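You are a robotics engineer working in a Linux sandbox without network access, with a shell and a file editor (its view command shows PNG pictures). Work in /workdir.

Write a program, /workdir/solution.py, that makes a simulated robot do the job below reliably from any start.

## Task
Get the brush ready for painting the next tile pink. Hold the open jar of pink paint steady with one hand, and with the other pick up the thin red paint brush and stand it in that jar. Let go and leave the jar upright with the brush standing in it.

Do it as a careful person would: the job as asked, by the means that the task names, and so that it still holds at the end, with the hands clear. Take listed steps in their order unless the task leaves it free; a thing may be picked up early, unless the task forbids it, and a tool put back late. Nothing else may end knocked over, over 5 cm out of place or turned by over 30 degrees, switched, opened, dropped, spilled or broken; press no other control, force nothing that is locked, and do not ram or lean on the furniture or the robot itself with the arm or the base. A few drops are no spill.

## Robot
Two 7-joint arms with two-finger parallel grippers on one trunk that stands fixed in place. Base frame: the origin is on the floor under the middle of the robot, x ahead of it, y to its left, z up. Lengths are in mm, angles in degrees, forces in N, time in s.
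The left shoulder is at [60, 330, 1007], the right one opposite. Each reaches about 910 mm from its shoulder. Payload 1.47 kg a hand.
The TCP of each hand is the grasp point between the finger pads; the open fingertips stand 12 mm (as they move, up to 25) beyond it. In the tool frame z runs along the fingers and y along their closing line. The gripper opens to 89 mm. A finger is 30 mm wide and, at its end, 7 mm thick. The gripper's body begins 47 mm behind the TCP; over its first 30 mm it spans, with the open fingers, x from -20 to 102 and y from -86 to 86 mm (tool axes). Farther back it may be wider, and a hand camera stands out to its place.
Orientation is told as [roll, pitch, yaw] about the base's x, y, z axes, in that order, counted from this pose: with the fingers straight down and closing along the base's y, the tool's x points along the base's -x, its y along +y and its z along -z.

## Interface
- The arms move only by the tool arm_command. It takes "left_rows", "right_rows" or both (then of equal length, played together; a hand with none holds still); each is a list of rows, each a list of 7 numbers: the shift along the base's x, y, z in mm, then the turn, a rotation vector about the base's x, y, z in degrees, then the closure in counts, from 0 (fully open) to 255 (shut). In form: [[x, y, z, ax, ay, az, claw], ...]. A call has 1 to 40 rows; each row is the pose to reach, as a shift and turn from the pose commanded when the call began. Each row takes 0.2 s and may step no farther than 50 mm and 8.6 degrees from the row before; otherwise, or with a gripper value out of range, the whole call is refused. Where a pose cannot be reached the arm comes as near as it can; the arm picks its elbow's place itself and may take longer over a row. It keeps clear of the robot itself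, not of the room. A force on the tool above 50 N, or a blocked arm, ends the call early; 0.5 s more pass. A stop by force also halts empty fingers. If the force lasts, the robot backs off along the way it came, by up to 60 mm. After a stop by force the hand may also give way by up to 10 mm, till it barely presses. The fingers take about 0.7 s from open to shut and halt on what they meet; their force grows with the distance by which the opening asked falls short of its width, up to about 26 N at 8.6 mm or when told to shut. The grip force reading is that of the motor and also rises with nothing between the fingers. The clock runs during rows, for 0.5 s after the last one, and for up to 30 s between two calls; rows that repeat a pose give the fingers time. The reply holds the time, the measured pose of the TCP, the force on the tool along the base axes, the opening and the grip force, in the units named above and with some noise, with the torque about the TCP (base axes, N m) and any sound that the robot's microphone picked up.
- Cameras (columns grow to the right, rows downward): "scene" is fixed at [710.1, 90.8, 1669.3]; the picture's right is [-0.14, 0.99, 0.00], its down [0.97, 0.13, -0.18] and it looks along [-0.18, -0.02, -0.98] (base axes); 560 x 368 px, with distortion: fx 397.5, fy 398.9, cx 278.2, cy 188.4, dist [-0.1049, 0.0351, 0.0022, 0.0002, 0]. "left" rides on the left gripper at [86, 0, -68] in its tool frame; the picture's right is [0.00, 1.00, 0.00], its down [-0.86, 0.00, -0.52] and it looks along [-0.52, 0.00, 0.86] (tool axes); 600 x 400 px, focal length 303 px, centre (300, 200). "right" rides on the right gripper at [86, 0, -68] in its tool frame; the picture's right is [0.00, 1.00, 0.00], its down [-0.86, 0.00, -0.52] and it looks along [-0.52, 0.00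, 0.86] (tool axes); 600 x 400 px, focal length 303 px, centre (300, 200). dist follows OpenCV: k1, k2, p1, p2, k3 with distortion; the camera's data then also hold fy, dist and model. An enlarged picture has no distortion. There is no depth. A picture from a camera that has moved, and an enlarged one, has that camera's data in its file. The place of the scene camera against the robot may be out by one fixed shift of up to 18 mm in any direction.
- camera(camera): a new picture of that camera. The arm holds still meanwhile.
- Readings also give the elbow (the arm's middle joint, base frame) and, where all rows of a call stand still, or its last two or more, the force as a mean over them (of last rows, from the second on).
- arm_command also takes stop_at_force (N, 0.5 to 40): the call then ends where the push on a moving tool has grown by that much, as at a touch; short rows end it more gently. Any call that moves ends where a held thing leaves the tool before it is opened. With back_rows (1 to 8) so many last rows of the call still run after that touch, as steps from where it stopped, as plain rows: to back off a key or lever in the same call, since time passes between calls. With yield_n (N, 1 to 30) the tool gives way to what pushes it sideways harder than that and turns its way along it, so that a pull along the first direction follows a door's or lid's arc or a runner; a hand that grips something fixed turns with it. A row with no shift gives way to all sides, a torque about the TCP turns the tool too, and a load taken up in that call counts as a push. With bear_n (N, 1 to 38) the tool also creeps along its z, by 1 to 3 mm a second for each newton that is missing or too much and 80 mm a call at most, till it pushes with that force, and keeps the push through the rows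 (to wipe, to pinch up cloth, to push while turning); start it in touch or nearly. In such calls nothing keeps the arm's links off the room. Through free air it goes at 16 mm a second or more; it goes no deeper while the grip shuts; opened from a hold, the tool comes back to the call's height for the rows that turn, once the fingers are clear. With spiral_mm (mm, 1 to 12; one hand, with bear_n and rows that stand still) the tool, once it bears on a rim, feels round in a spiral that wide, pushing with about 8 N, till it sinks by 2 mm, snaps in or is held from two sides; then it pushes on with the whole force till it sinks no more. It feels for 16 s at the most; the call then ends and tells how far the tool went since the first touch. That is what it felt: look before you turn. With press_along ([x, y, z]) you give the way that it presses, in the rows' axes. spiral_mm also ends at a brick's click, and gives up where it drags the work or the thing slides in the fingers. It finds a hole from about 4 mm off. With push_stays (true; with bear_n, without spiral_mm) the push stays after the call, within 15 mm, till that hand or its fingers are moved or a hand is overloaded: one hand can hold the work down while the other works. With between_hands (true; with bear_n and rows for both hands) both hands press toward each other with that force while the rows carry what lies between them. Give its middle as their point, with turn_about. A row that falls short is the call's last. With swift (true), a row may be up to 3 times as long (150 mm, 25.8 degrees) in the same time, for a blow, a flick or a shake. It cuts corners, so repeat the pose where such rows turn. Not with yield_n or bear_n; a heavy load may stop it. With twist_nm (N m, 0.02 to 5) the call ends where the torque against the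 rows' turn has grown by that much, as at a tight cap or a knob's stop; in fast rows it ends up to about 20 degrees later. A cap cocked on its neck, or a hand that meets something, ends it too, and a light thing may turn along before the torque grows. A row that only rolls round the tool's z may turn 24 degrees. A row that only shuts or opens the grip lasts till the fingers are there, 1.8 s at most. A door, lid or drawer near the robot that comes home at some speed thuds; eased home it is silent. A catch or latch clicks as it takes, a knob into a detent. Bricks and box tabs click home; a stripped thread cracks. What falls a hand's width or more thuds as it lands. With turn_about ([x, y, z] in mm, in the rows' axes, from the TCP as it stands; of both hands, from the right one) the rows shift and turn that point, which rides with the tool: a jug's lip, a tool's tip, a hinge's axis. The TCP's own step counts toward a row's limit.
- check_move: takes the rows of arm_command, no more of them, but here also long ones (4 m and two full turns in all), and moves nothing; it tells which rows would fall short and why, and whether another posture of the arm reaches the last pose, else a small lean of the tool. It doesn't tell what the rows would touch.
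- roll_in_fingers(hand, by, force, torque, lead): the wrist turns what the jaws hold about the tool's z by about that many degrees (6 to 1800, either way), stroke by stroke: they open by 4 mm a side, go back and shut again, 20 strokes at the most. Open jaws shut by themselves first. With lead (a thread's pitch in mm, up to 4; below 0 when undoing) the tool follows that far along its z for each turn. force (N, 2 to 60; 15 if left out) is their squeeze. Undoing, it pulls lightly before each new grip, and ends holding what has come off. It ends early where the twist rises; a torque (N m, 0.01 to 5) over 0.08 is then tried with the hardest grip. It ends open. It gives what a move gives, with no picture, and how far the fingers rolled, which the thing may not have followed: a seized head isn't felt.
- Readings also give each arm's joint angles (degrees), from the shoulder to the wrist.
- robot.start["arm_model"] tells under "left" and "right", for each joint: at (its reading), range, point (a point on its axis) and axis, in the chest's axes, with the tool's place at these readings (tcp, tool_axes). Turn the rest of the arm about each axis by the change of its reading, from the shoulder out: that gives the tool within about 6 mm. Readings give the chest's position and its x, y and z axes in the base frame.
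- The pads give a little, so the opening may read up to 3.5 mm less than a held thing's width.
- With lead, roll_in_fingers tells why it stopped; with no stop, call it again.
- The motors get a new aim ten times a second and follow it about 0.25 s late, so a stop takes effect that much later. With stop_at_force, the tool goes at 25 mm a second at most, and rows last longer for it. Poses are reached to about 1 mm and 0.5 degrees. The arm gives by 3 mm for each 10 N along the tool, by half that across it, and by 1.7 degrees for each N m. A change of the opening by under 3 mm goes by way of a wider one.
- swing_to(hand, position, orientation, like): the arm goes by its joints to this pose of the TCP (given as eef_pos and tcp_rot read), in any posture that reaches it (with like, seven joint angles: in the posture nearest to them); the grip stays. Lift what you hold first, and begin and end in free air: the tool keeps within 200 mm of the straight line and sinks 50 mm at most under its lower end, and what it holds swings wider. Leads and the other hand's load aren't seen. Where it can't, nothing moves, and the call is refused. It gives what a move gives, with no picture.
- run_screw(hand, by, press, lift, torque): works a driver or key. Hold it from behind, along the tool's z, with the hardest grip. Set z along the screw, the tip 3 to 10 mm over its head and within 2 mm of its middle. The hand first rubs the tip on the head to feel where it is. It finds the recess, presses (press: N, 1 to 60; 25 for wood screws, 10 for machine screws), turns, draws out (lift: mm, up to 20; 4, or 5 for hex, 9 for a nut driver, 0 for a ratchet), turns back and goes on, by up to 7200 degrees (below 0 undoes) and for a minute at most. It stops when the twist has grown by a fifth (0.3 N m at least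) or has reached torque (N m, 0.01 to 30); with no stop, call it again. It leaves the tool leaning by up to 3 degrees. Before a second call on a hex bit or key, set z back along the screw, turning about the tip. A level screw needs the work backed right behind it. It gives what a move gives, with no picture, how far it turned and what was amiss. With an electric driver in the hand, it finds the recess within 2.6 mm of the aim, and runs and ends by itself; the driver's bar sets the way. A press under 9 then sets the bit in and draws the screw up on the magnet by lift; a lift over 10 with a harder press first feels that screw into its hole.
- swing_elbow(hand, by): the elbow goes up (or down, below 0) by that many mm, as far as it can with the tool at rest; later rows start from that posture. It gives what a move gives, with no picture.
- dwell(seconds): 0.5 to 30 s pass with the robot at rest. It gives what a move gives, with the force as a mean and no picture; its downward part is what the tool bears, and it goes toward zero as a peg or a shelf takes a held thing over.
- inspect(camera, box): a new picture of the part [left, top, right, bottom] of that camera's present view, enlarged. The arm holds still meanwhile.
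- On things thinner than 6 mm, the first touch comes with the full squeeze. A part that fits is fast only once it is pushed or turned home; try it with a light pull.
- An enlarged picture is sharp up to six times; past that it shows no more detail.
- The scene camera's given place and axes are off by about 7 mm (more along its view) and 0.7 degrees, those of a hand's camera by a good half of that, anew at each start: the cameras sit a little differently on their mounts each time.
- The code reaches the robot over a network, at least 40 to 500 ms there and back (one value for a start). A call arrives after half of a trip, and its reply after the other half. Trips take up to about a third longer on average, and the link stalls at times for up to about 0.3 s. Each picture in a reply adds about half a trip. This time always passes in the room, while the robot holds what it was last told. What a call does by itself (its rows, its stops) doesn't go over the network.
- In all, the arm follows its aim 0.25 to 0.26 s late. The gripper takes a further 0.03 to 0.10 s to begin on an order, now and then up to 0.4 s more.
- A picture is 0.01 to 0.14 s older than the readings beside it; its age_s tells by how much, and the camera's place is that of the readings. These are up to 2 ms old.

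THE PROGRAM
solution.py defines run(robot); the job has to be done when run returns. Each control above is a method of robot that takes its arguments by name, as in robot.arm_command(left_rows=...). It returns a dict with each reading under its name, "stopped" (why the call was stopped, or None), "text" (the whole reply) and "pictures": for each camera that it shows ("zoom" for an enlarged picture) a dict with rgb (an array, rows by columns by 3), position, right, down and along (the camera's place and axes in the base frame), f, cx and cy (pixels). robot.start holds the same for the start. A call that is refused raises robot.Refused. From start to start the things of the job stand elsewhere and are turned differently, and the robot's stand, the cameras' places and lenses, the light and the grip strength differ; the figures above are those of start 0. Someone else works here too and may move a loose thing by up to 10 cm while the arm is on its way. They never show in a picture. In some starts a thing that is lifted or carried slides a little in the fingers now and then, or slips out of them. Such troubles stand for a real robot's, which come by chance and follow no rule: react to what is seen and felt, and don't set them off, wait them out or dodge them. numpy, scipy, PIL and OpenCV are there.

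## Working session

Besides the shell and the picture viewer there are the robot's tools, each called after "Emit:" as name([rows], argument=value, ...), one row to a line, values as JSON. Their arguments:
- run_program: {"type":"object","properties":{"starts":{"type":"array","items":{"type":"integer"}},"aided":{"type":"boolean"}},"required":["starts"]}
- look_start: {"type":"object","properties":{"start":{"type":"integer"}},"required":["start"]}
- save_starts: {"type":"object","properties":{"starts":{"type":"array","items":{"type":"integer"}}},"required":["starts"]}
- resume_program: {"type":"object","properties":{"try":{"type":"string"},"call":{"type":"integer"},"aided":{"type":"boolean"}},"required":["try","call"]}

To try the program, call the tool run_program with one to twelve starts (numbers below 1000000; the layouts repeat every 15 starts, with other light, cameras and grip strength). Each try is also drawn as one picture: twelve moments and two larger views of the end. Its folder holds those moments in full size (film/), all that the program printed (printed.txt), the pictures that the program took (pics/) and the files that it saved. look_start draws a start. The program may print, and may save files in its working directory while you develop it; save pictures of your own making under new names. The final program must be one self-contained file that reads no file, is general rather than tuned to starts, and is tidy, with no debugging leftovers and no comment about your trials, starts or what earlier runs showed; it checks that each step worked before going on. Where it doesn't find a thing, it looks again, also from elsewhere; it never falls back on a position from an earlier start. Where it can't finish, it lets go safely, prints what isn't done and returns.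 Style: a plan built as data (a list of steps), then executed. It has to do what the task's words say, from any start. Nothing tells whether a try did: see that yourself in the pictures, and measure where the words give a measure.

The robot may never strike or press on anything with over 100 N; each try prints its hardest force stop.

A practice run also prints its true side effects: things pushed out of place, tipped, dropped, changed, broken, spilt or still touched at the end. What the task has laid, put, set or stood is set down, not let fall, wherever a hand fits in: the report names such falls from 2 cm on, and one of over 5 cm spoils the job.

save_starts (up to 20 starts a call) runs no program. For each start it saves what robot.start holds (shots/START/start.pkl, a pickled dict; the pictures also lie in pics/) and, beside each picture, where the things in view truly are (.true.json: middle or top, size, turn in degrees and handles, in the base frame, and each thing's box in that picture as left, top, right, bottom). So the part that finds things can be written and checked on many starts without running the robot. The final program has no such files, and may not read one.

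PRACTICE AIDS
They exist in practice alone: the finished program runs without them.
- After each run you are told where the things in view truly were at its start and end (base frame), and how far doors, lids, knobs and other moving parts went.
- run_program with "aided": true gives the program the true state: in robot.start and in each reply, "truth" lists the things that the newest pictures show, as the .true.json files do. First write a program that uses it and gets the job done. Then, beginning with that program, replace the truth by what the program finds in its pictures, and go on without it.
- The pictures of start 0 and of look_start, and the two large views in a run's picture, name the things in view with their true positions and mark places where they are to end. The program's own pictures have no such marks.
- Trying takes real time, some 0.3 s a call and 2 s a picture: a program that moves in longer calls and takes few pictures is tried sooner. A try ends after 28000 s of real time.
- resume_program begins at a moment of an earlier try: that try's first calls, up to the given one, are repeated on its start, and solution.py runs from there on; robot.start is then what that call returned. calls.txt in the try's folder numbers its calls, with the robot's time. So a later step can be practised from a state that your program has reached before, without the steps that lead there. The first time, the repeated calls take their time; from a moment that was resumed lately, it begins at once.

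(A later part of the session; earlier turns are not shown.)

View /workdir/v/m_scene0.png

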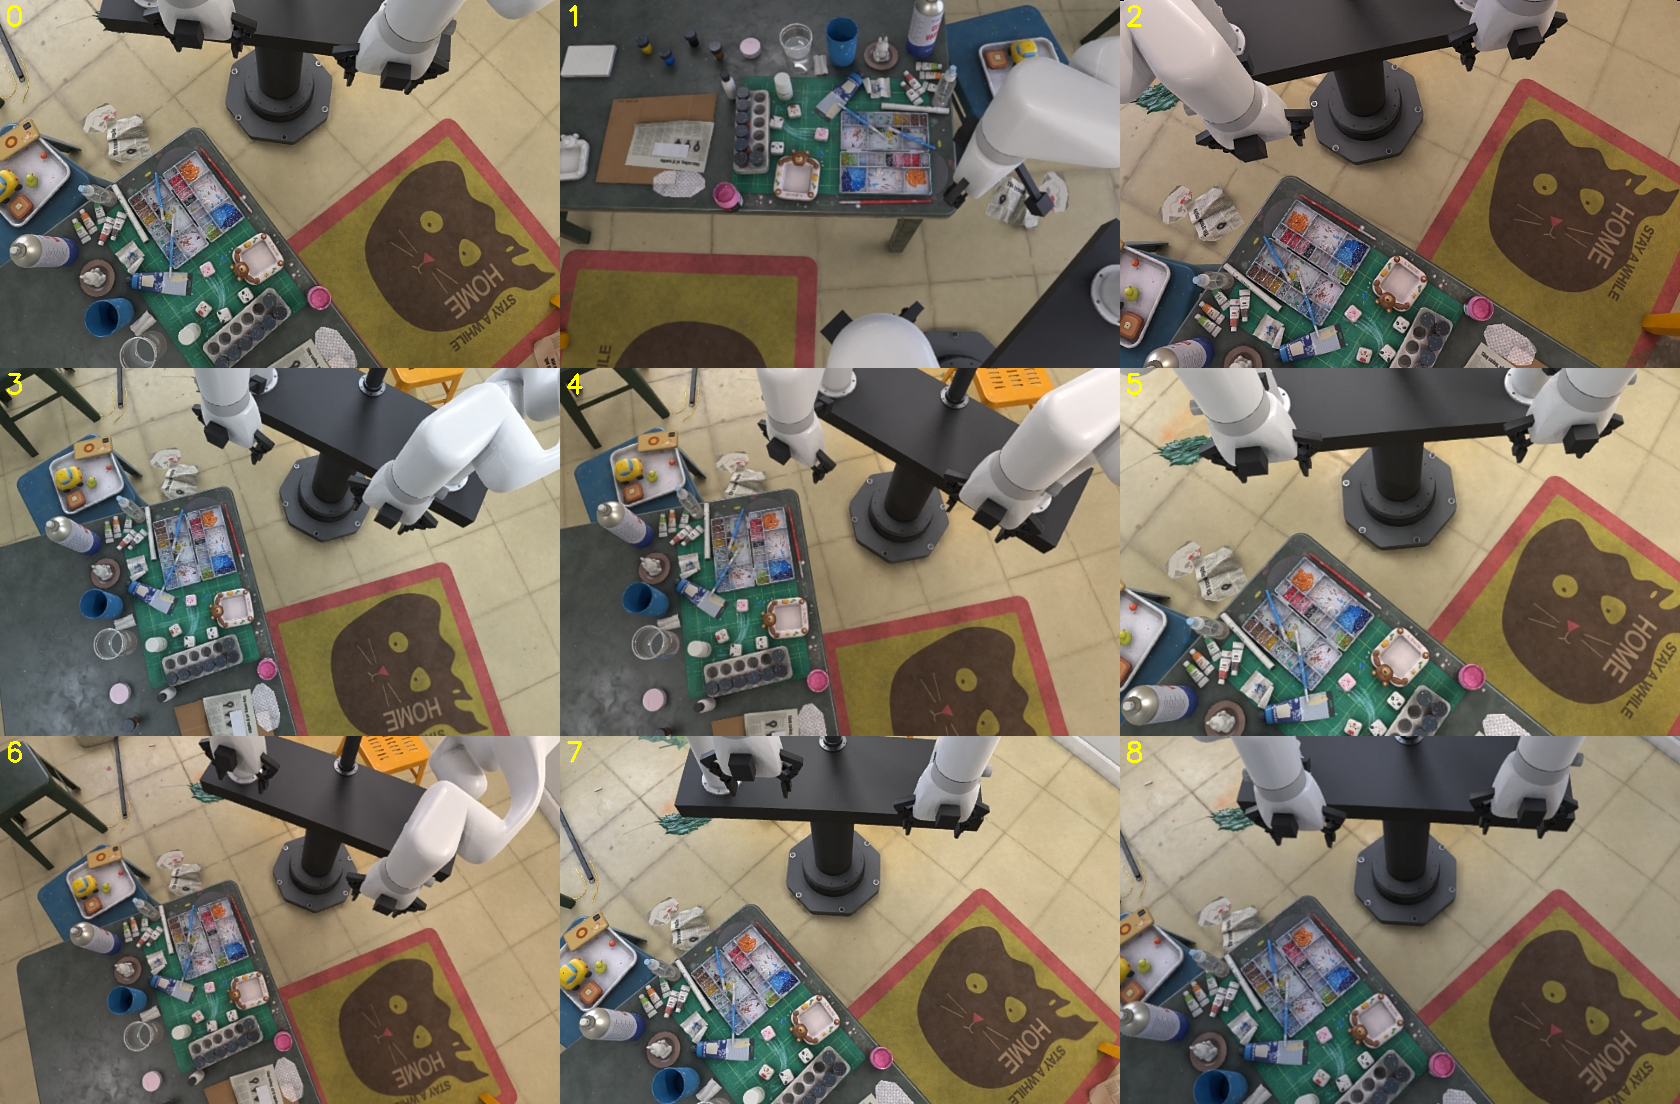

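View /workdir/v/m_scene1.png

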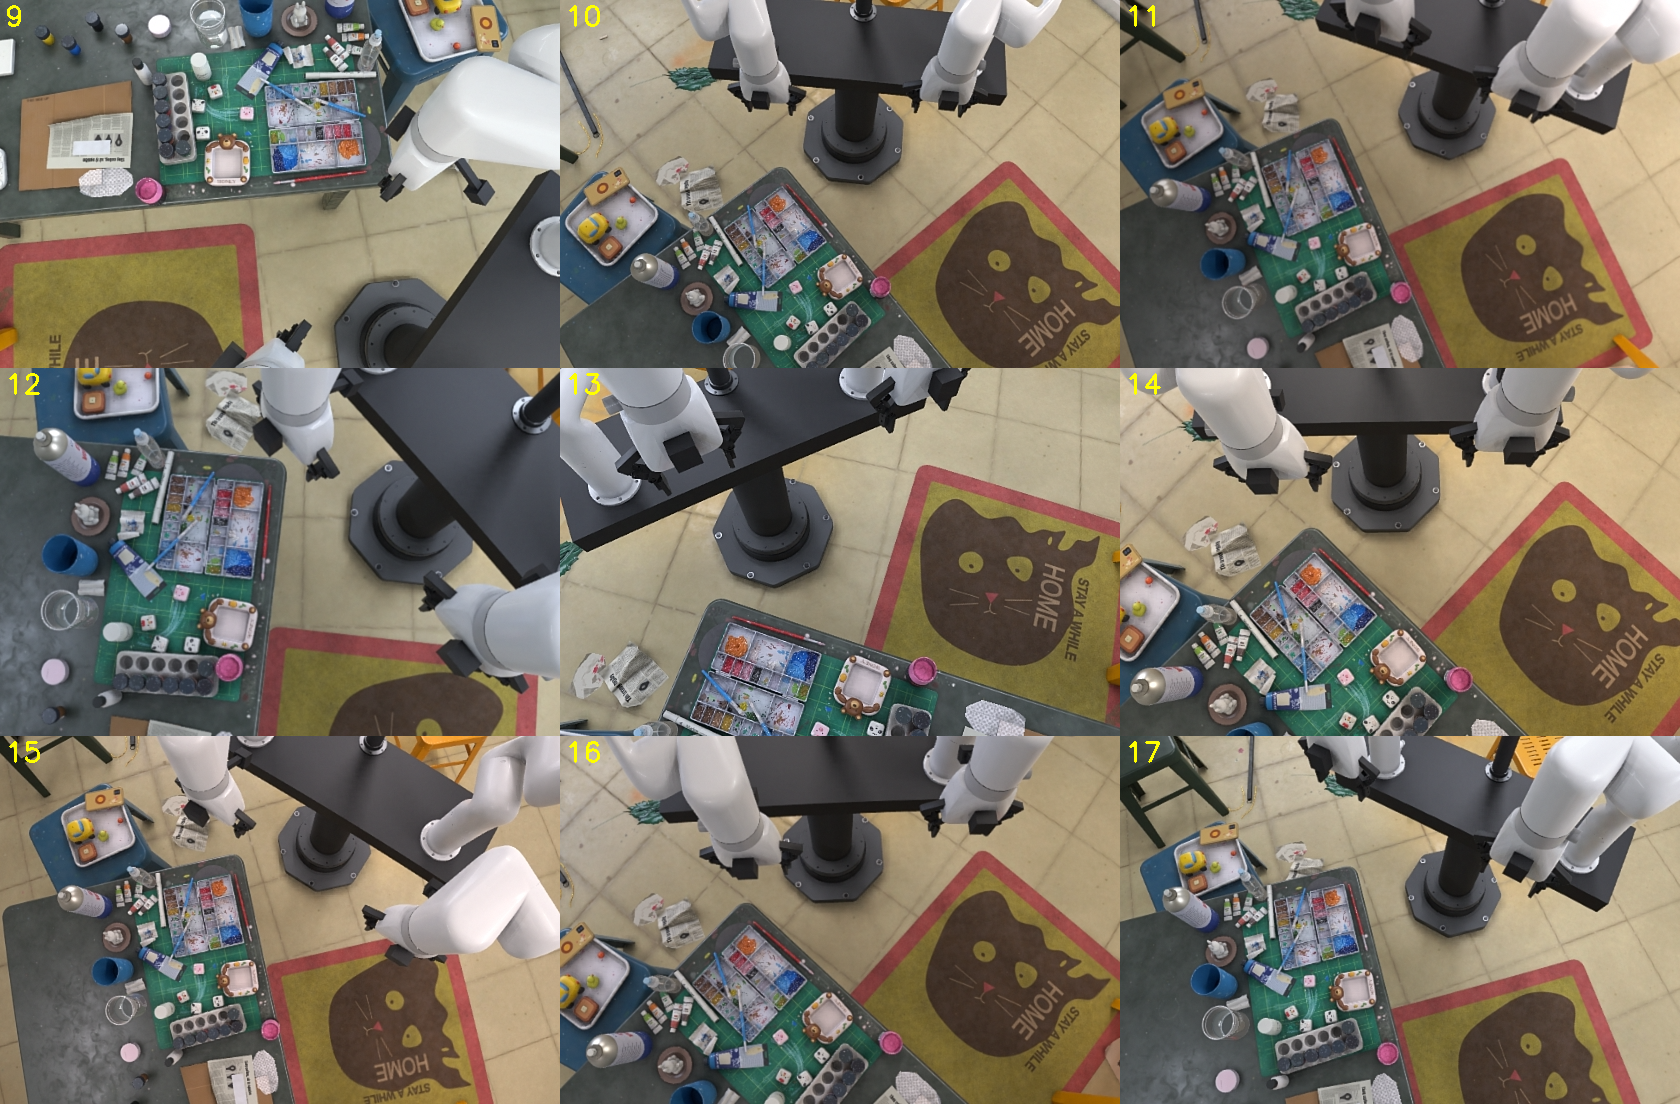

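View /workdir/v/m_left0.png

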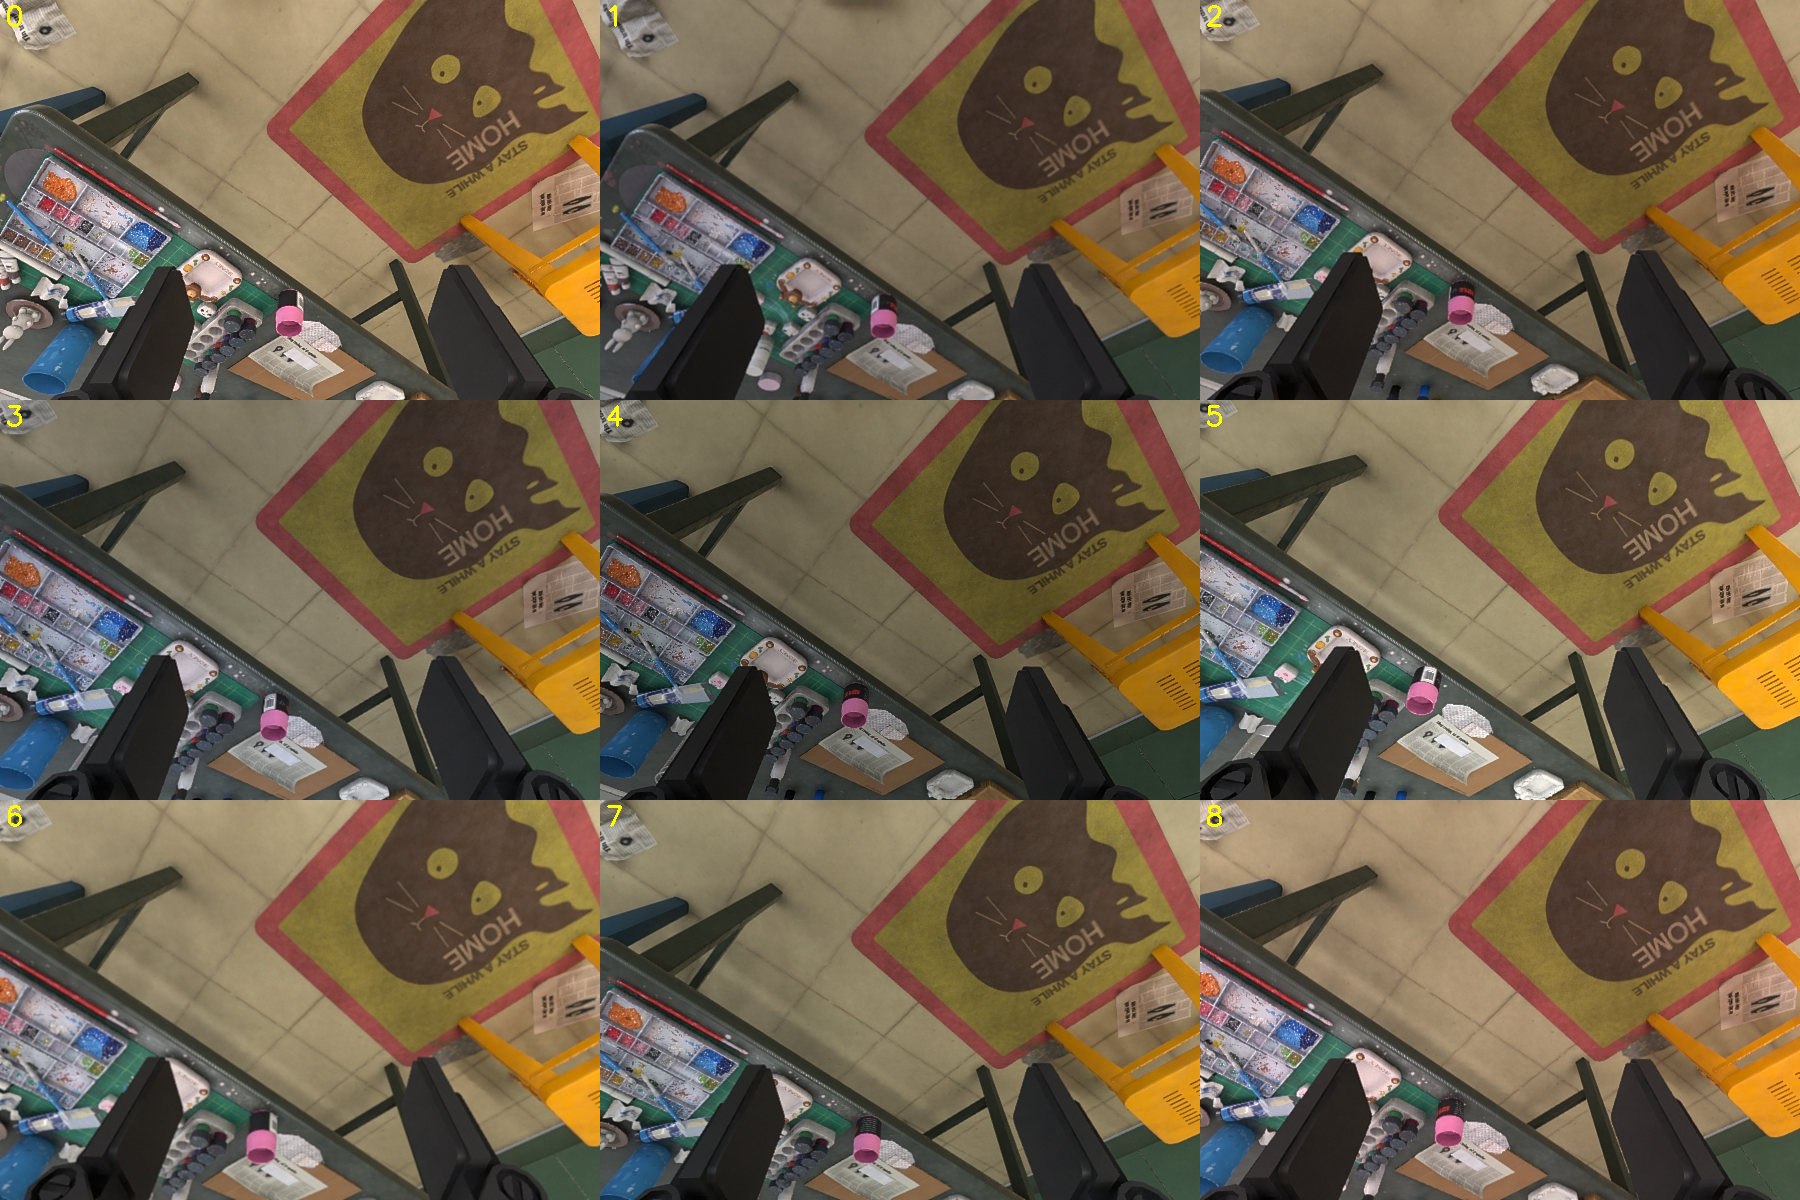

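```bash
cd /workdir; python3 -c "
import pickle,json
T={}
for s in [1,2,3,4,8,9,16]:
    for c in ['scene','left','right']:
        j=json.load(open(f'shots/{s}/pics/000_{c}.true.json'))['things']
        for t in j: T.setdefault(t['name'],t)
for t in T.values(): t.pop('box'); print(t)
for s in range(20):
    d=pickle.load(open(f'shots/{s}/start.pkl','rb'))
    print(s,d['left_tcp_rot'],d['right_tcp_rot'],d['left_joint angles'],d['right_joint angles'],d['pictures']['left']['f'],d['pictures']['right']['f'], d['pictures']['scene']['rgb'].shape, d['pictures']['scene']['model'])
"
```

```text
{'name': 'paint jar', 'centre': [779.0, 120.0, 754.0], 'size': [49.0, 49.0, 69.0], 'yaw': -119.0, 'tilt': 0, 'foot_top_z': [720.0, 789.0]}
{'name': 'fine paint brush', 'centre': [545.0, -126.0, 723.0], 'size': [6.0, 6.0, 203.0], 'yaw': -43.0, 'tilt': 90, 'foot_top_z': [720.0, 727.0]}
{'name': 'sanding disc', 'centre': [540.0, -235.0, 720.0], 'size': [125.0, 125.0, 0.0], 'yaw': -135.0, 'tilt': 0, 'foot_top_z': [720.0, 721.0]}
{'name': 'folding palette', 'centre': [592.0, -172.0, 728.0], 'size': [203.0, 98.0, 11.0], 'yaw': -135.0, 'tilt': 0, 'foot_top_z': [723.0, 733.0]}
{'name': 'spray bottle button', 'centre': [629.0, -399.0, 861.0], 'moves': 'slides', 'axis': [0.0, 0.0, -1.0], 'now': -0.0, 'shut_open': [0.0, 4.0]}
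{'name': 'flat paint brush', 'centre': [610.0, -273.0, 737.0], 'size': [8.0, 8.0, 122.0], 'yaw': -70.0, 'tilt': 90, 'foot_top_z': [732.0, 742.0]}
{'name': 'spray head', 'centre': [629.0, -399.0, 788.0], 'size': [24.0, 24.0, 126.0], 'yaw': -115.0, 'tilt': 0, 'foot_top_z': [725.0, 851.0]}
{'name': 'palette lid', 'centre': [665.0, -246.0, 725.0], 'handles': [[698.0, -279.0, 730.0]], 'moves': 'turns', 'axis': [0.71, 0.71, 0.0], 'pivot': [628.0, -209.0, 733.0], 'now': 180.0, 'shut_open': [0.0, 180.0]}
{'name': 'spray bottle', 'centre': [629.0, -399.0, 780.0], 'size': [36.0, 36.0, 120.0], 'yaw': -115.0, 'tilt': 0, 'foot_top_z': [720.0, 840.0]}
{'name': 'marker', 'centre': [652.0, -344.0, 729.0], 'size': [14.0, 14.0, 155.0], 'yaw': -48.0, 'tilt': 90, 'foot_top_z': [720.0, 739.0]}
{'name': 'round paint brush', 'centre': [717.0, -223.0, 736.0], 'size': [7.0, 7.0, 149.0], 'yaw': 97.0, 'tilt': 90, 'foot_top_z': [732.0, 741.0]}
{'name': 'marker cap', 'centre': [706.0, -296.0, 730.0], 'size': [14.0, 14.0, 35.0], 'yaw': -48.0, 'tilt': 90, 'foot_top_z': [720.0, 739.0]}
{'name': 'cutting mat', 'centre': [746.0, -159.0, 721.0], 'size': [453.0, 300.0, 2.0], 'yaw': -135.0, 'tilt': 0, 'foot_top_z': [720.0, 723.0]}
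{'name': 'paint tube', 'centre': [690.0, -362.0, 729.0], 'size': [23.0, 16.0, 64.0], 'yaw': -98.0, 'tilt': 86, 'foot_top_z': [717.0, 740.0]}
{'name': 'bear dish', 'centre': [724.0, -27.0, 736.0], 'size': [97.0, 114.0, 28.0], 'yaw': -139.0, 'tilt': 0, 'foot_top_z': [722.0, 750.0]}
{'name': 'piglet tile', 'centre': [759.0, -133.0, 730.0], 'size': [29.0, 28.0, 14.0], 'yaw': -143.0, 'tilt': 0, 'foot_top_z': [723.0, 737.0]}
0 [0.0, 0.0, 0.0] [0.0, 0.0, 0.0] [90.5, -43.7, -50.7, 121.1, -32.3, 90.1, -130.9] [38.9, -12.0, -0.1, 113.6, 0.0, 78.3, -141.2] 303.4 303.4 (368, 560, 3) radial
1 [0.0, 0.0, 0.0] [0.0, 0.0, 0.0] [44.4, -23.7, -10.1, 120.8, -4.1, 82.5, -144.3] [66.4, -18.3, -38.2, 124.4, -11.9, 70.6, -146.3] 303.4 303.4 (368, 560, 3) radial
2 [0.0, 0.0, 0.0] [0.0, 0.0, 0.0] [57.0, -23.1, -29.9, 116.9, -11.3, 83.5, -149.5] [97.8, -27.2, -63.5, 114.5, -24.6, 79.5, -138.1] 303.4 303.4 (368, 560, 3) radial
3 [0.0, 0.0, 0.0] [0.0, 0.0, 0.0] [73.1, -22.3, -42.4, 119.5, -15.2, 77.8, -143.7] [64.8, -13.2, -34.5, 115.1, -7.6, 76.0, -147.1] 303.4 303.4 (368, 560, 3) radial
4 [0.0, 0.0, 0.0] [0.0, 0.0, 0.0] [71.7, -27.8, -40.3, 117.3, -17.7, 84.8, -143.5] [25.4, -4.6, -0.5, 116.5, 0.0, 68.1, -155.1] 303.4 303.4 (368, 560, 3) radial
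5 [0.0, 0.0, 0.0] [0.0, 0.0, 0.0] [71.5, -28.0, -41.2, 121.4, -18.3, 80.8, -143.2] [64.7, -30.2, -37.0, 124.4, -17.9, 80.9, -145.6] 303.4 303.4 (368, 560, 3) radial
6 [0.0, 0.0, 0.0] [0.0, 0.0, 0.0] [46.6, -11.7, -29.1, 121.5, -6.1, 68.9, -159.8] [61.2, -26.4, -22.7, 116.9, -9.9, 87.7, -138.9] 303.4 303.4 (368, 560, 3) radial
7 [0.0, 0.0, 0.0] [0.0, 0.0, 0.0] [30.3, -25.1, -11.8, 128.8, -5.1, 75.9, -159.2] [49.4, -15.6, -11.0, 109.3, -2.9, 86.0, -141.0] 303.4 303.4 (368, 560, 3) radial
8 [0.0, 0.0, 0.0] [0.0, 0.0, 0.0] [71.1, -29.0, -41.6, 123.8, -19.1, 79.3, -143.0] [66.6, -17.0, -38.3, 124.5, -11.1, 69.3, -146.5] 303.4 303.4 (368, 560, 3) radial
9 [0.0, 0.0, 0.0] [0.0, 0.0, 0.0] [56.3, -22.7, -29.8, 120.7, -11.2, 79.4, -149.5] [66.4, -16.0, -37.2, 121.4, -10.1, 71.8, -146.6] 303.4 303.4 (368, 560, 3) radial
10 [0.0, 0.0, 0.0] [0.0, 0.0, 0.0] [72.3, -25.4, -41.2, 118.1, -16.6, 82.0, -143.6] [66.2, -20.9, -38.7, 126.1, -13.7, 71.0, -146.0] 303.4 303.4 (368, 560, 3) radial
11 [0.0, 0.0, 0.0] [0.0, 0.0, 0.0] [50.2, -17.0, -12.1, 116.6, -3.6, 80.1, -140.8] [61.3, -28.3, -23.3, 120.9, -10.8, 85.5, -138.6] 303.4 303.4 (368, 560, 3) radial
12 [0.0, 0.0, 0.0] [0.0, 0.0, 0.0] [39.7, -14.0, -13.7, 117.2, -3.4, 76.5, -152.8] [66.3, -19.6, -38.2, 124.6, -12.7, 71.5, -146.2] 303.4 303.4 (368, 560, 3) radial
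13 [0.0, 0.0, 0.0] [0.0, 0.0, 0.0] [92.9, -40.1, -51.2, 115.9, -30.1, 91.7, -131.6] [56.1, -22.0, -18.3, 117.3, -6.8, 83.7, -140.1] 303.4 303.4 (368, 560, 3) radial
14 [0.0, 0.0, 0.0] [0.0, 0.0, 0.0] [91.7, -43.1, -52.3, 122.1, -32.7, 88.0, -130.4] [45.2, -8.8, -16.1, 114.5, -2.5, 74.0, -150.0] 303.4 303.4 (368, 560, 3) radial
15 [0.0, 0.0, 0.0] [0.0, -0.1, 0.0] [71.4, -26.7, -52.4, 120.3, -21.4, 77.7, -153.0] [65.6, -12.7, -35.0, 115.2, -7.6, 75.3, -146.9] 303.4 303.4 (368, 560, 3) radial
16 [0.0, 0.0, 0.0] [0.0, 0.0, 0.0] [46.5, -28.9, -25.1, 129.1, -12.1, 77.8, -153.2] [44.7, -8.3, -15.8, 117.7, -2.4, 70.4, -150.1] 303.4 303.4 (368, 560, 3) radial
17 [0.0, 0.0, 0.0] [0.0, 0.0, 0.0] [52.2, -16.4, -24.9, 117.2, -7.0, 77.9, -150.3] [92.1, -37.4, -51.8, 116.4, -28.6, 89.0, -132.7] 303.4 303.4 (368, 560, 3) radial
18 [0.0, 0.0, 0.0] [0.0, 0.0, 0.0] [69.4, -34.8, -39.2, 122.1, -21.2, 86.5, -143.0] [65.6, -18.9, -35.8, 115.8, -11.1, 79.9, -146.7] 303.4 303.4 (368, 560, 3) radial
19 [0.0, 0.0, 0.0] [0.0, 0.0, 0.0] [70.2, -32.7, -39.5, 120.0, -20.1, 86.5, -143.2] [60.7, -25.8, -22.2, 116.6, -9.5, 87.5, -139.1] 303.4 303.4 (368, 560, 3) radial
```

```bash
cd /workdir; mkdir -p dev; cat > dev/base.py <<'EOF'
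import pickle
import numpy as np, cv2
from scipy.spatial.transform import Rotation as Rot
R0=np.diag([-1.,1.,-1.])
UP=np.array([0,0,1.])
def unit(v): v=np.asarray(v,float); return v/np.linalg.norm(v)
def frame(z,xhint):
    z=unit(z); x=np.asarray(xhint,float); x=unit(x-z*(x@z)); return np.column_stack([x,np.cross(z,x),z])
def hd(a): a=np.radians(a); return np.array([np.cos(a),np.sin(a),0])
def aim(az,tilt,camup):
    "fingers tilted from straight down toward azimuth az"
    t=np.radians(tilt); z=hd(az)*np.sin(t)-UP*np.cos(t); x=hd(az)*np.cos(t)+UP*np.sin(t)
    return frame(z,x if camup else -x)
def rpy(R): return Rot.from_matrix(R@R0.T).as_euler('xyz',degrees=True).tolist()
class Rig:
    def __init__(s,robot):
        s.r=robot; s.last=robot.start; s.n=0
        s.claw={h:(0 if robot.start[h+'_finger_gap']>85 else 255) for h in('left','right')}
    def pose(s,h):
        return np.array(s.last[h+'_eef_pos']),Rot.from_euler('xyz',s.last[h+'_tcp_rot'],degrees=True).as_matrix()@R0
    def rows(s,h,p,R,claw,mm,deg,n=1):
        p0,Ra=s.pose(h); d=np.asarray(p)-p0; w=Rot.from_matrix(R@Ra.T).as_rotvec(degrees=True)
        n=max(n,int(np.ceil(max(np.linalg.norm(d)/mm,np.linalg.norm(w)/deg)))); n=min(n,40)
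        return [[*map(float,d*k/n),*map(float,w*k/n),claw] for k in range(1,n+1)]
    def go(s,h,p=None,R=None,claw=None,mm=35,deg=7,n=1,**kw):
        p0,Ra=s.pose(h)
        if p is None:p=p0
        if R is None:R=Ra
        if claw is not None: s.claw[h]=claw
        s.last=s.r.arm_command(**{h+'_rows':s.rows(h,p,R,s.claw[h],mm,deg,n)},**kw)
        s.say(h,p,R); return s.last
    def say(s,h,p,R):
        p1,R1=s.pose(h); l=s.last
        print(h,'t',l['time'],'at',p1,'err',np.round(np.linalg.norm(p1-p),1),np.round(np.degrees(Rot.from_matrix(R1@R.T).magnitude()),1),'F',l[h+'_contact_force'],'gap',l[h+'_finger_gap'],l[h+'_grasp_force'],'q',l[h+'_joint angles'],'stop',l['stopped'],list(l.get('pictures',{})))
    def keep(s,rep,name):
        s.n+=1; pickle.dump(rep,open(f'k{s.n:02d}_{name}.pkl','wb')); return rep
    def cam(s,c): return s.keep(s.r.camera(camera=c),c)
    def zoom(s,c,box): return s.keep(s.r.inspect(camera=c,box=box),c+'z')
def proj(c,P):
    d=np.asarray(P,float)-c['position']; z=d@c['along']
    return np.stack([c['cx']+c['f']*(d@c['right'])/z,c['cy']+c['f']*(d@c['down'])/z],-1)
def thing(rep,name):
    t=rep['truth']; t=t['things'] if isinstance(t,dict) else t
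    for x in t:
        if x['name']==name: return x
EOF
cat > dev/e1.py <<'EOF'
def run(robot):
    g=Rig(robot)
    print(robot.start['truth'])
    J=np.array(thing(robot.start,'paint jar')['centre']); B=np.array(thing(robot.start,'fine paint brush')['centre'])
    r=g.go('right',B+UP*120,aim(47,0,False)); print(r['text']); print(r.keys())
    r=g.cam('right'); print(r['text']); print(r.keys())
    c=r['pictures']['right']; u=proj(c,B)
    r=g.zoom('right',[150,100,450,400]); print(r['text']); print({k:v for k,v in r['pictures']['zoom'].items() if k!='rgb'},r['pictures']['zoom']['rgb'].shape)
    g.go('right',B+UP*70+hd(47)*30,aim(47,-25,False)); g.cam('right')
    R=aim(-45,70,True)
    for az in (-45,-20):
      for tilt in (60,75,90):
        for up in (True,False):
            R=aim(az,tilt,up)
            print(az,tilt,up,robot.check_move(left_rows=g.rows('left',J,R,0,50,8))['text'])
    R=aim(-45,65,True); p=J-R[:,2]*120+UP*50
    g.last=robot.swing_to(hand='left',position=p.tolist(),orientation=rpy(R)); g.say('left',p,R); print(g.last['text'])
    r=g.cam('left'); u=proj(r['pictures']['left'],J); g.zoom('left',[int(u[0]-75),int(u[1]-60),int(u[0]+75),int(u[1]+60)])
    R=aim(-45,80,True); p=J-R[:,2]*70
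    g.go('left',p,R); g.cam('left')
    r=g.cam('scene'); u=proj(r['pictures']['scene'],J); g.zoom('scene',[int(u[0]-45),int(u[1]-35),int(u[0]+45),int(u[1]+35)])
EOF
cat dev/base.py dev/e1.py > solution.py
```

```text
(no output)
```

Emit:
run_program(starts=[12], aided=true)

```text
start 12: the program ran to its end; ended at 10 s after 24 calls; force stops 0; side effects: none; picture: runs/002_start12/film.png
truly, at the start (base frame, mm): paint jar middle [731.0, 9.0, 757.0], turned 43.0 degrees; fine paint brush middle [510.0, -161.0, 723.0], turned -43.0 degrees; sanding disc middle [504.0, -271.0, 720.0], turned -135.0 degrees; folding palette middle [556.0, -208.0, 728.0], turned -135.0 degrees; flat paint brush middle [575.0, -308.0, 737.0], turned -70.0 degrees; spray bottle button middle [594.0, -435.0, 861.0], slid to -0.0 (shut 0.0, open 4.0); spray head middle [594.0, -435.0, 788.0], turned -115.0 degrees; palette lid middle [630.0, -281.0, 725.0], turned to 180.0 degrees (shut 0.0, open 180.0); round paint brush middle [682.0, -259.0, 736.0], turned 97.0 degrees; spray bottle middle [594.0, -435.0, 780.0], turned -115.0 degrees; marker middle [616.0, -379.0, 729.0], turned -48.0 degrees; bear dish middle [688.0, -63.0, 736.0], turned -139.0 degrees; marker cap middle [671.0, -331.0, 730.0], turned -48.0 degrees; cutting mat middle [711.0, -194.0, 721.0], turned -135.0 degrees; piglet tile middle [723.0, -169.0, 730.0], turned -143.0 degrees; paint tube middle [654.0, -398.0, 729.0], turned -98.0 degrees
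truly, at the end (base frame, mm): paint jar middle [731.0, 9.0, 757.0], turned 43.0 degrees; fine paint brush middle [510.0, -161.0, 723.0], turned -43.0 degrees; folding palette middle [556.0, -208.0, 728.0], turned -135.0 degrees; paint pot cap middle [768.0, -17.0, 763.0], turned 19.0 degrees; paint pot middle [768.0, -17.0, 746.0], turned 19.0 degrees; paint pot cap middle [791.0, 9.0, 763.0], turned 10.0 degrees; paint pot middle [791.0, 9.0, 746.0], turned 10.0 degrees; bear dish middle [688.0, -63.0, 736.0], turned -139.0 degrees; paint pot cap middle [816.0, -13.0, 763.0], turned 1.0 degrees; sanding disc middle [504.0, -271.0, 720.0], turned -135.0 degrees; paint pot middle [816.0, -13.0, 746.0], turned 1.0 degrees; panda tile middle [768.0, -73.0, 730.0], turned -137.0 degrees; paint pot cap middle [840.0, -34.0, 763.0], turned -8.0 degrees; flat paint brush middle [575.0, -308.0, 737.0], turned -70.0 degrees; paint pot middle [840.0, -35.0, 746.0], turned -8.0 degrees; palette lid middle [630.0, -281.0, 725.0], turned to 180.0 degrees (shut 0.0, open 180.0)
truly, parts that move: spray bottle button slides from 0 (shut) to 4 (open) mm: -0 at the start, -0 to -0 on the way, -0 at the end; palette lid turns from 0 (shut) to 180 (open) degrees: 180 at the start, 180 to 180 on the way, 180 at the end
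.0, -0.0001, 1.0]]
dict_keys(['stopped', 'text', 'time', 'left_eef_pos', 'left_tcp_rot', 'left_contact_force', 'left_moment', 'left_finger_gap', 'left_grasp_force', 'left_joint angles', 'left_elbow', 'right_eef_pos', 'right_tcp_rot', 'right_contact_force', 'right_moment', 'right_finger_gap', 'right_grasp_force', 'right_joint angles', 'right_elbow', "right joints allow a turn about the tool's z of", 'chest position', 'chest axes', 'truth', 'pictures'])
taken
dict_keys(['stopped', 'text', 'taken', 'truth', 'pictures'])
1.33 times; it has an f, cx and cy of its own
{'position': array([ 453. , -224.9,  908.6]), 'right': array([-0.7325,  0.6807,  0.0028]), 'down': array([0.5835, 0.6257, 0.5177]), 'along': array([ 0.3507,  0.3809, -0.8555]), 'f': 404.5, 'cx': 300.0, 'cy': 133.3, 'age_s': 0.016} (400, 600, 3)
right t 3.8 at [ 529.3 -140.3  795.3] err 2.9 0.3 F [-0.3, -0.1, 0.0] gap 88.8 0.1 q [161.6, -60.2, -115.1, 88.4, -52.9, 93.8, -170.3] stop None []
-45 60 True every row is in reach
-45 60 False every row is in reach
-45 75 True every row is in reach
-45 75 False every row is in reach
-45 90 True every row is in reach
-45 90 False left hand would fall short: row 12, 13 (row 12: joint 2, 5 at its end (1 is at the shoulder); short by 23.0 mm and 5.0 degrees; another posture of the arm reaches the last pose)
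-20 60 True every row is in reach
-20 60 False every row is in reach
-20 75 True every row is in reach
-20 75 False every row is in reach
-20 90 True every row is in reach
-20 90 False every row is in reach
left t 8.7 at [654.   86.3 857.9] err 0.4 0.2 F [0.7, -0.2, 0.1] gap 88.5 0.0 q [-11.3, 44.0, 21.2, 119.3, -44.4, -41.3, 2.3] stop None []
time: 8.7
left_eef_pos: [654.0, 86.3, 857.9]
left_tcp_rot: [-0.2, 64.8, 134.8]
left_contact_force: [0.7, -0.2, 0.1]
left_moment: [0.04, -0.03, 0.02]
left_finger_gap: 88.5
left_grasp_force: 0.0
left_joint angles: [-11.3, 44.0, 21.2, 119.3, -44.4, -41.3, 2.3]
left_elbow: [297.2, 357.5, 1184.3]
right_eef_pos: [528.9, -139.8, 795.3]
right_tcp_rot: [-0.1, 24.9, 46.9]
right_contact_force: [0.1, 0.2, -0.1]
right_moment: [0.01, -0.01, 0.0]
right_finger_gap: 88.8
right_grasp_force: 0.0
right_joint angles: [161.6, -60.1, -115.1, 88.6, -52.9, 93.7, -170.3]
right_elbow: [330.2, -366.8, 1136.6]
chest position: [-0.1, -0.1, 1006.9]
chest axes: [[1.0, 0.0, 0.0], [0.0, 1.0, 0.0], [0.0, 0.0, 1.0]]
left t 10.1 at [681.8  58.1 770.6] err 1.6 0.3 F [0.3, -0.3, 1.1] gap 88.5 0.0 q [-6.1, 73.9, 21.0, 96.8, -44.1, -58.9, -7.5] stop None []
```

```bash
cd /workdir; ls -R runs/002_start12; cut -c1-400 runs/002_start12/printed.txt | head -30; cut -c1-200 runs/002_start12/calls.txt | head; cat > dev/mont.py <<'EOF'
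import sys,cv2,numpy as np,os
out=sys.argv[1]; cols=int(sys.argv[2]); fs=sys.argv[3:]
sc=float(os.environ.get('SC',1))
ims=[]
for f in fs:
    im=cv2.imread(f); im=cv2.resize(im,None,fx=sc,fy=sc,interpolation=cv2.INTER_AREA if sc<1 else cv2.INTER_CUBIC)
    cv2.putText(im,f.replace('runs/','').replace('pics/','')[-32:],(3,14),0,0.45,(0,255,255),1); ims.append(im)
h=max(i.shape[0] for i in ims); w=max(i.shape[1] for i in ims)
ims=[cv2.copyMakeBorder(i,0,h-i.shape[0],0,w-i.shape[1],0) for i in ims]
while len(ims)%cols: ims.append(ims[0]*0)
cv2.imwrite(out,np.vstack([np.hstack(ims[i:i+cols]) for i in range(0,len(ims),cols)]))
EOF
python3 dev/mont.py v/a.png 3 $(ls runs/002_start12/pics/*.png | grep -v 000_)
```

```text
runs/002_start12:
calls.txt
film
film.png
k01_right.pkl
k02_rightz.pkl
k03_right.pkl
k04_left.pkl
k05_leftz.pkl
k06_left.pkl
k07_scene.pkl
k08_scenez.pkl
pics
printed.txt
solution.py

runs/002_start12/film:
00_0s.png
01_0s.png
02_9s.png
03_9s.png
04_9s.png
05_9s.png
06_10s.png
07_10s.png
08_10s.png
09_10s.png
10_10s.png
11_10s.png

runs/002_start12/pics:
000_left.json
000_left.png
000_right.json
000_right.png
000_scene.json
000_scene.png
002_right.json
002_right.png
003_zoom.json
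003_zoom.png
005_right.json
005_right.png
020_left.json
020_left.png
021_zoom.json
021_zoom.png
023_left.json
023_left.png
024_scene.json
024_scene.png
025_zoom.json
025_zoom.png
[{'name': 'paint jar', 'centre': [731.0, 9.0, 757.0], 'size': [49.0, 49.0, 69.0], 'yaw': 43.0, 'tilt': 0, 'foot_top_z': [722.0, 791.0]}, {'name': 'fine paint brush', 'centre': [510.0, -161.0, 723.0], 'size': [6.0, 6.0, 203.0], 'yaw': -43.0, 'tilt': 90, 'foot_top_z': [720.0, 727.0]}, {'name': 'sanding disc', 'centre': [504.0, -271.0, 720.0], 'size': [125.0, 125.0, 0.0], 'yaw': -135.0, 'tilt': 0, 'f
right t 2.3 at [ 511.4 -160.7  840.1] err 3.2 0.2 F [-0.3, -0.5, -0.1] gap 88.8 0.1 q [132.9, -37.4, -106.1, 121.2, -44.4, 56.2, -175.6] stop None []
time: 2.3
left_eef_pos: [433.5, 162.1, 1051.9]
left_tcp_rot: [0.0, 0.0, 0.0]
left_contact_force: [-0.1, 0.0, 0.7]
left_moment: [-0.01, 0.0, -0.01]
left_finger_gap: 88.5
left_grasp_force: 0.0
left_joint angles: [39.7, -14.0, -13.7, 117.2, -3.4, 76.5, -152.8]
left_elbow: [46.4, 353.1, 1305.2]
right_eef_pos: [511.4, -160.7, 840.1]
right_tcp_rot: [0.2, 0.0, 47.1]
right_contact_force: [-0.3, -0.5, -0.1]
right_moment: [-0.02, 0.02, -0.01]
right_finger_gap: 88.8
right_grasp_force: 0.1
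right_joint angles: [132.9, -37.4, -106.1, 121.2, -44.4, 56.2, -175.6]
right_elbow: [224.8, -435.0, 1232.9]
right joints allow a turn about the tool's z of: [360.0, -10.0]
chest position: [0.0, -0.2, 1006.9]
chest axes: [[1.0, 0.0001, 0.0], [-0.0001, 1.0, 0.0001], [0.0, -0.0001, 1.0]]
dict_keys(['stopped', 'text', 'time', 'left_eef_pos', 'left_tcp_rot', 'left_contact_force', 'left_moment', 'left_finger_gap', 'left_grasp_force', 'left_joint angles', 'left_elbow', 'right_eef_pos', 'right_tcp_rot', 'right_contact_force', 'right_moment', 'right_finger_gap', 'right_grasp_force', 'right_joint angles', 'right_elbow', "right joints allow a turn about the tool's z of", 'chest position',
taken
dict_keys(['stopped', 'text', 'taken', 'truth', 'pictures'])
1.33 times; it has an f, cx and cy of its own
{'position': array([ 453. , -224.9,  908.6]), 'right': array([-0.7325,  0.6807,  0.0028]), 'down': array([0.5835, 0.6257, 0.5177]), 'along': array([ 0.3507,  0.3809, -0.8555]), 'f': 404.5, 'cx': 300.0, 'cy': 133.3, 'age_s': 0.016} (400, 600, 3)
right t 3.8 at [ 529.3 -140.3  795.3] err 2.9 0.3 F [-0.3, -0.1, 0.0] gap 88.8 0.1 q [161.6, -60.2, -115.1, 88.4, -52.9, 93.8, -170.3] stop None []
-45 60 True every row is in reach
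-45 60 False every row is in reach
1 2.3 s arm_command
2 2.3 s camera
3 2.4 s inspect
4 3.8 s arm_command
5 3.9 s camera
6 4.0 s check_move
7 4.0 s check_move
8 4.1 s check_move
9 4.2 s check_move
10 4.2 s check_move
```

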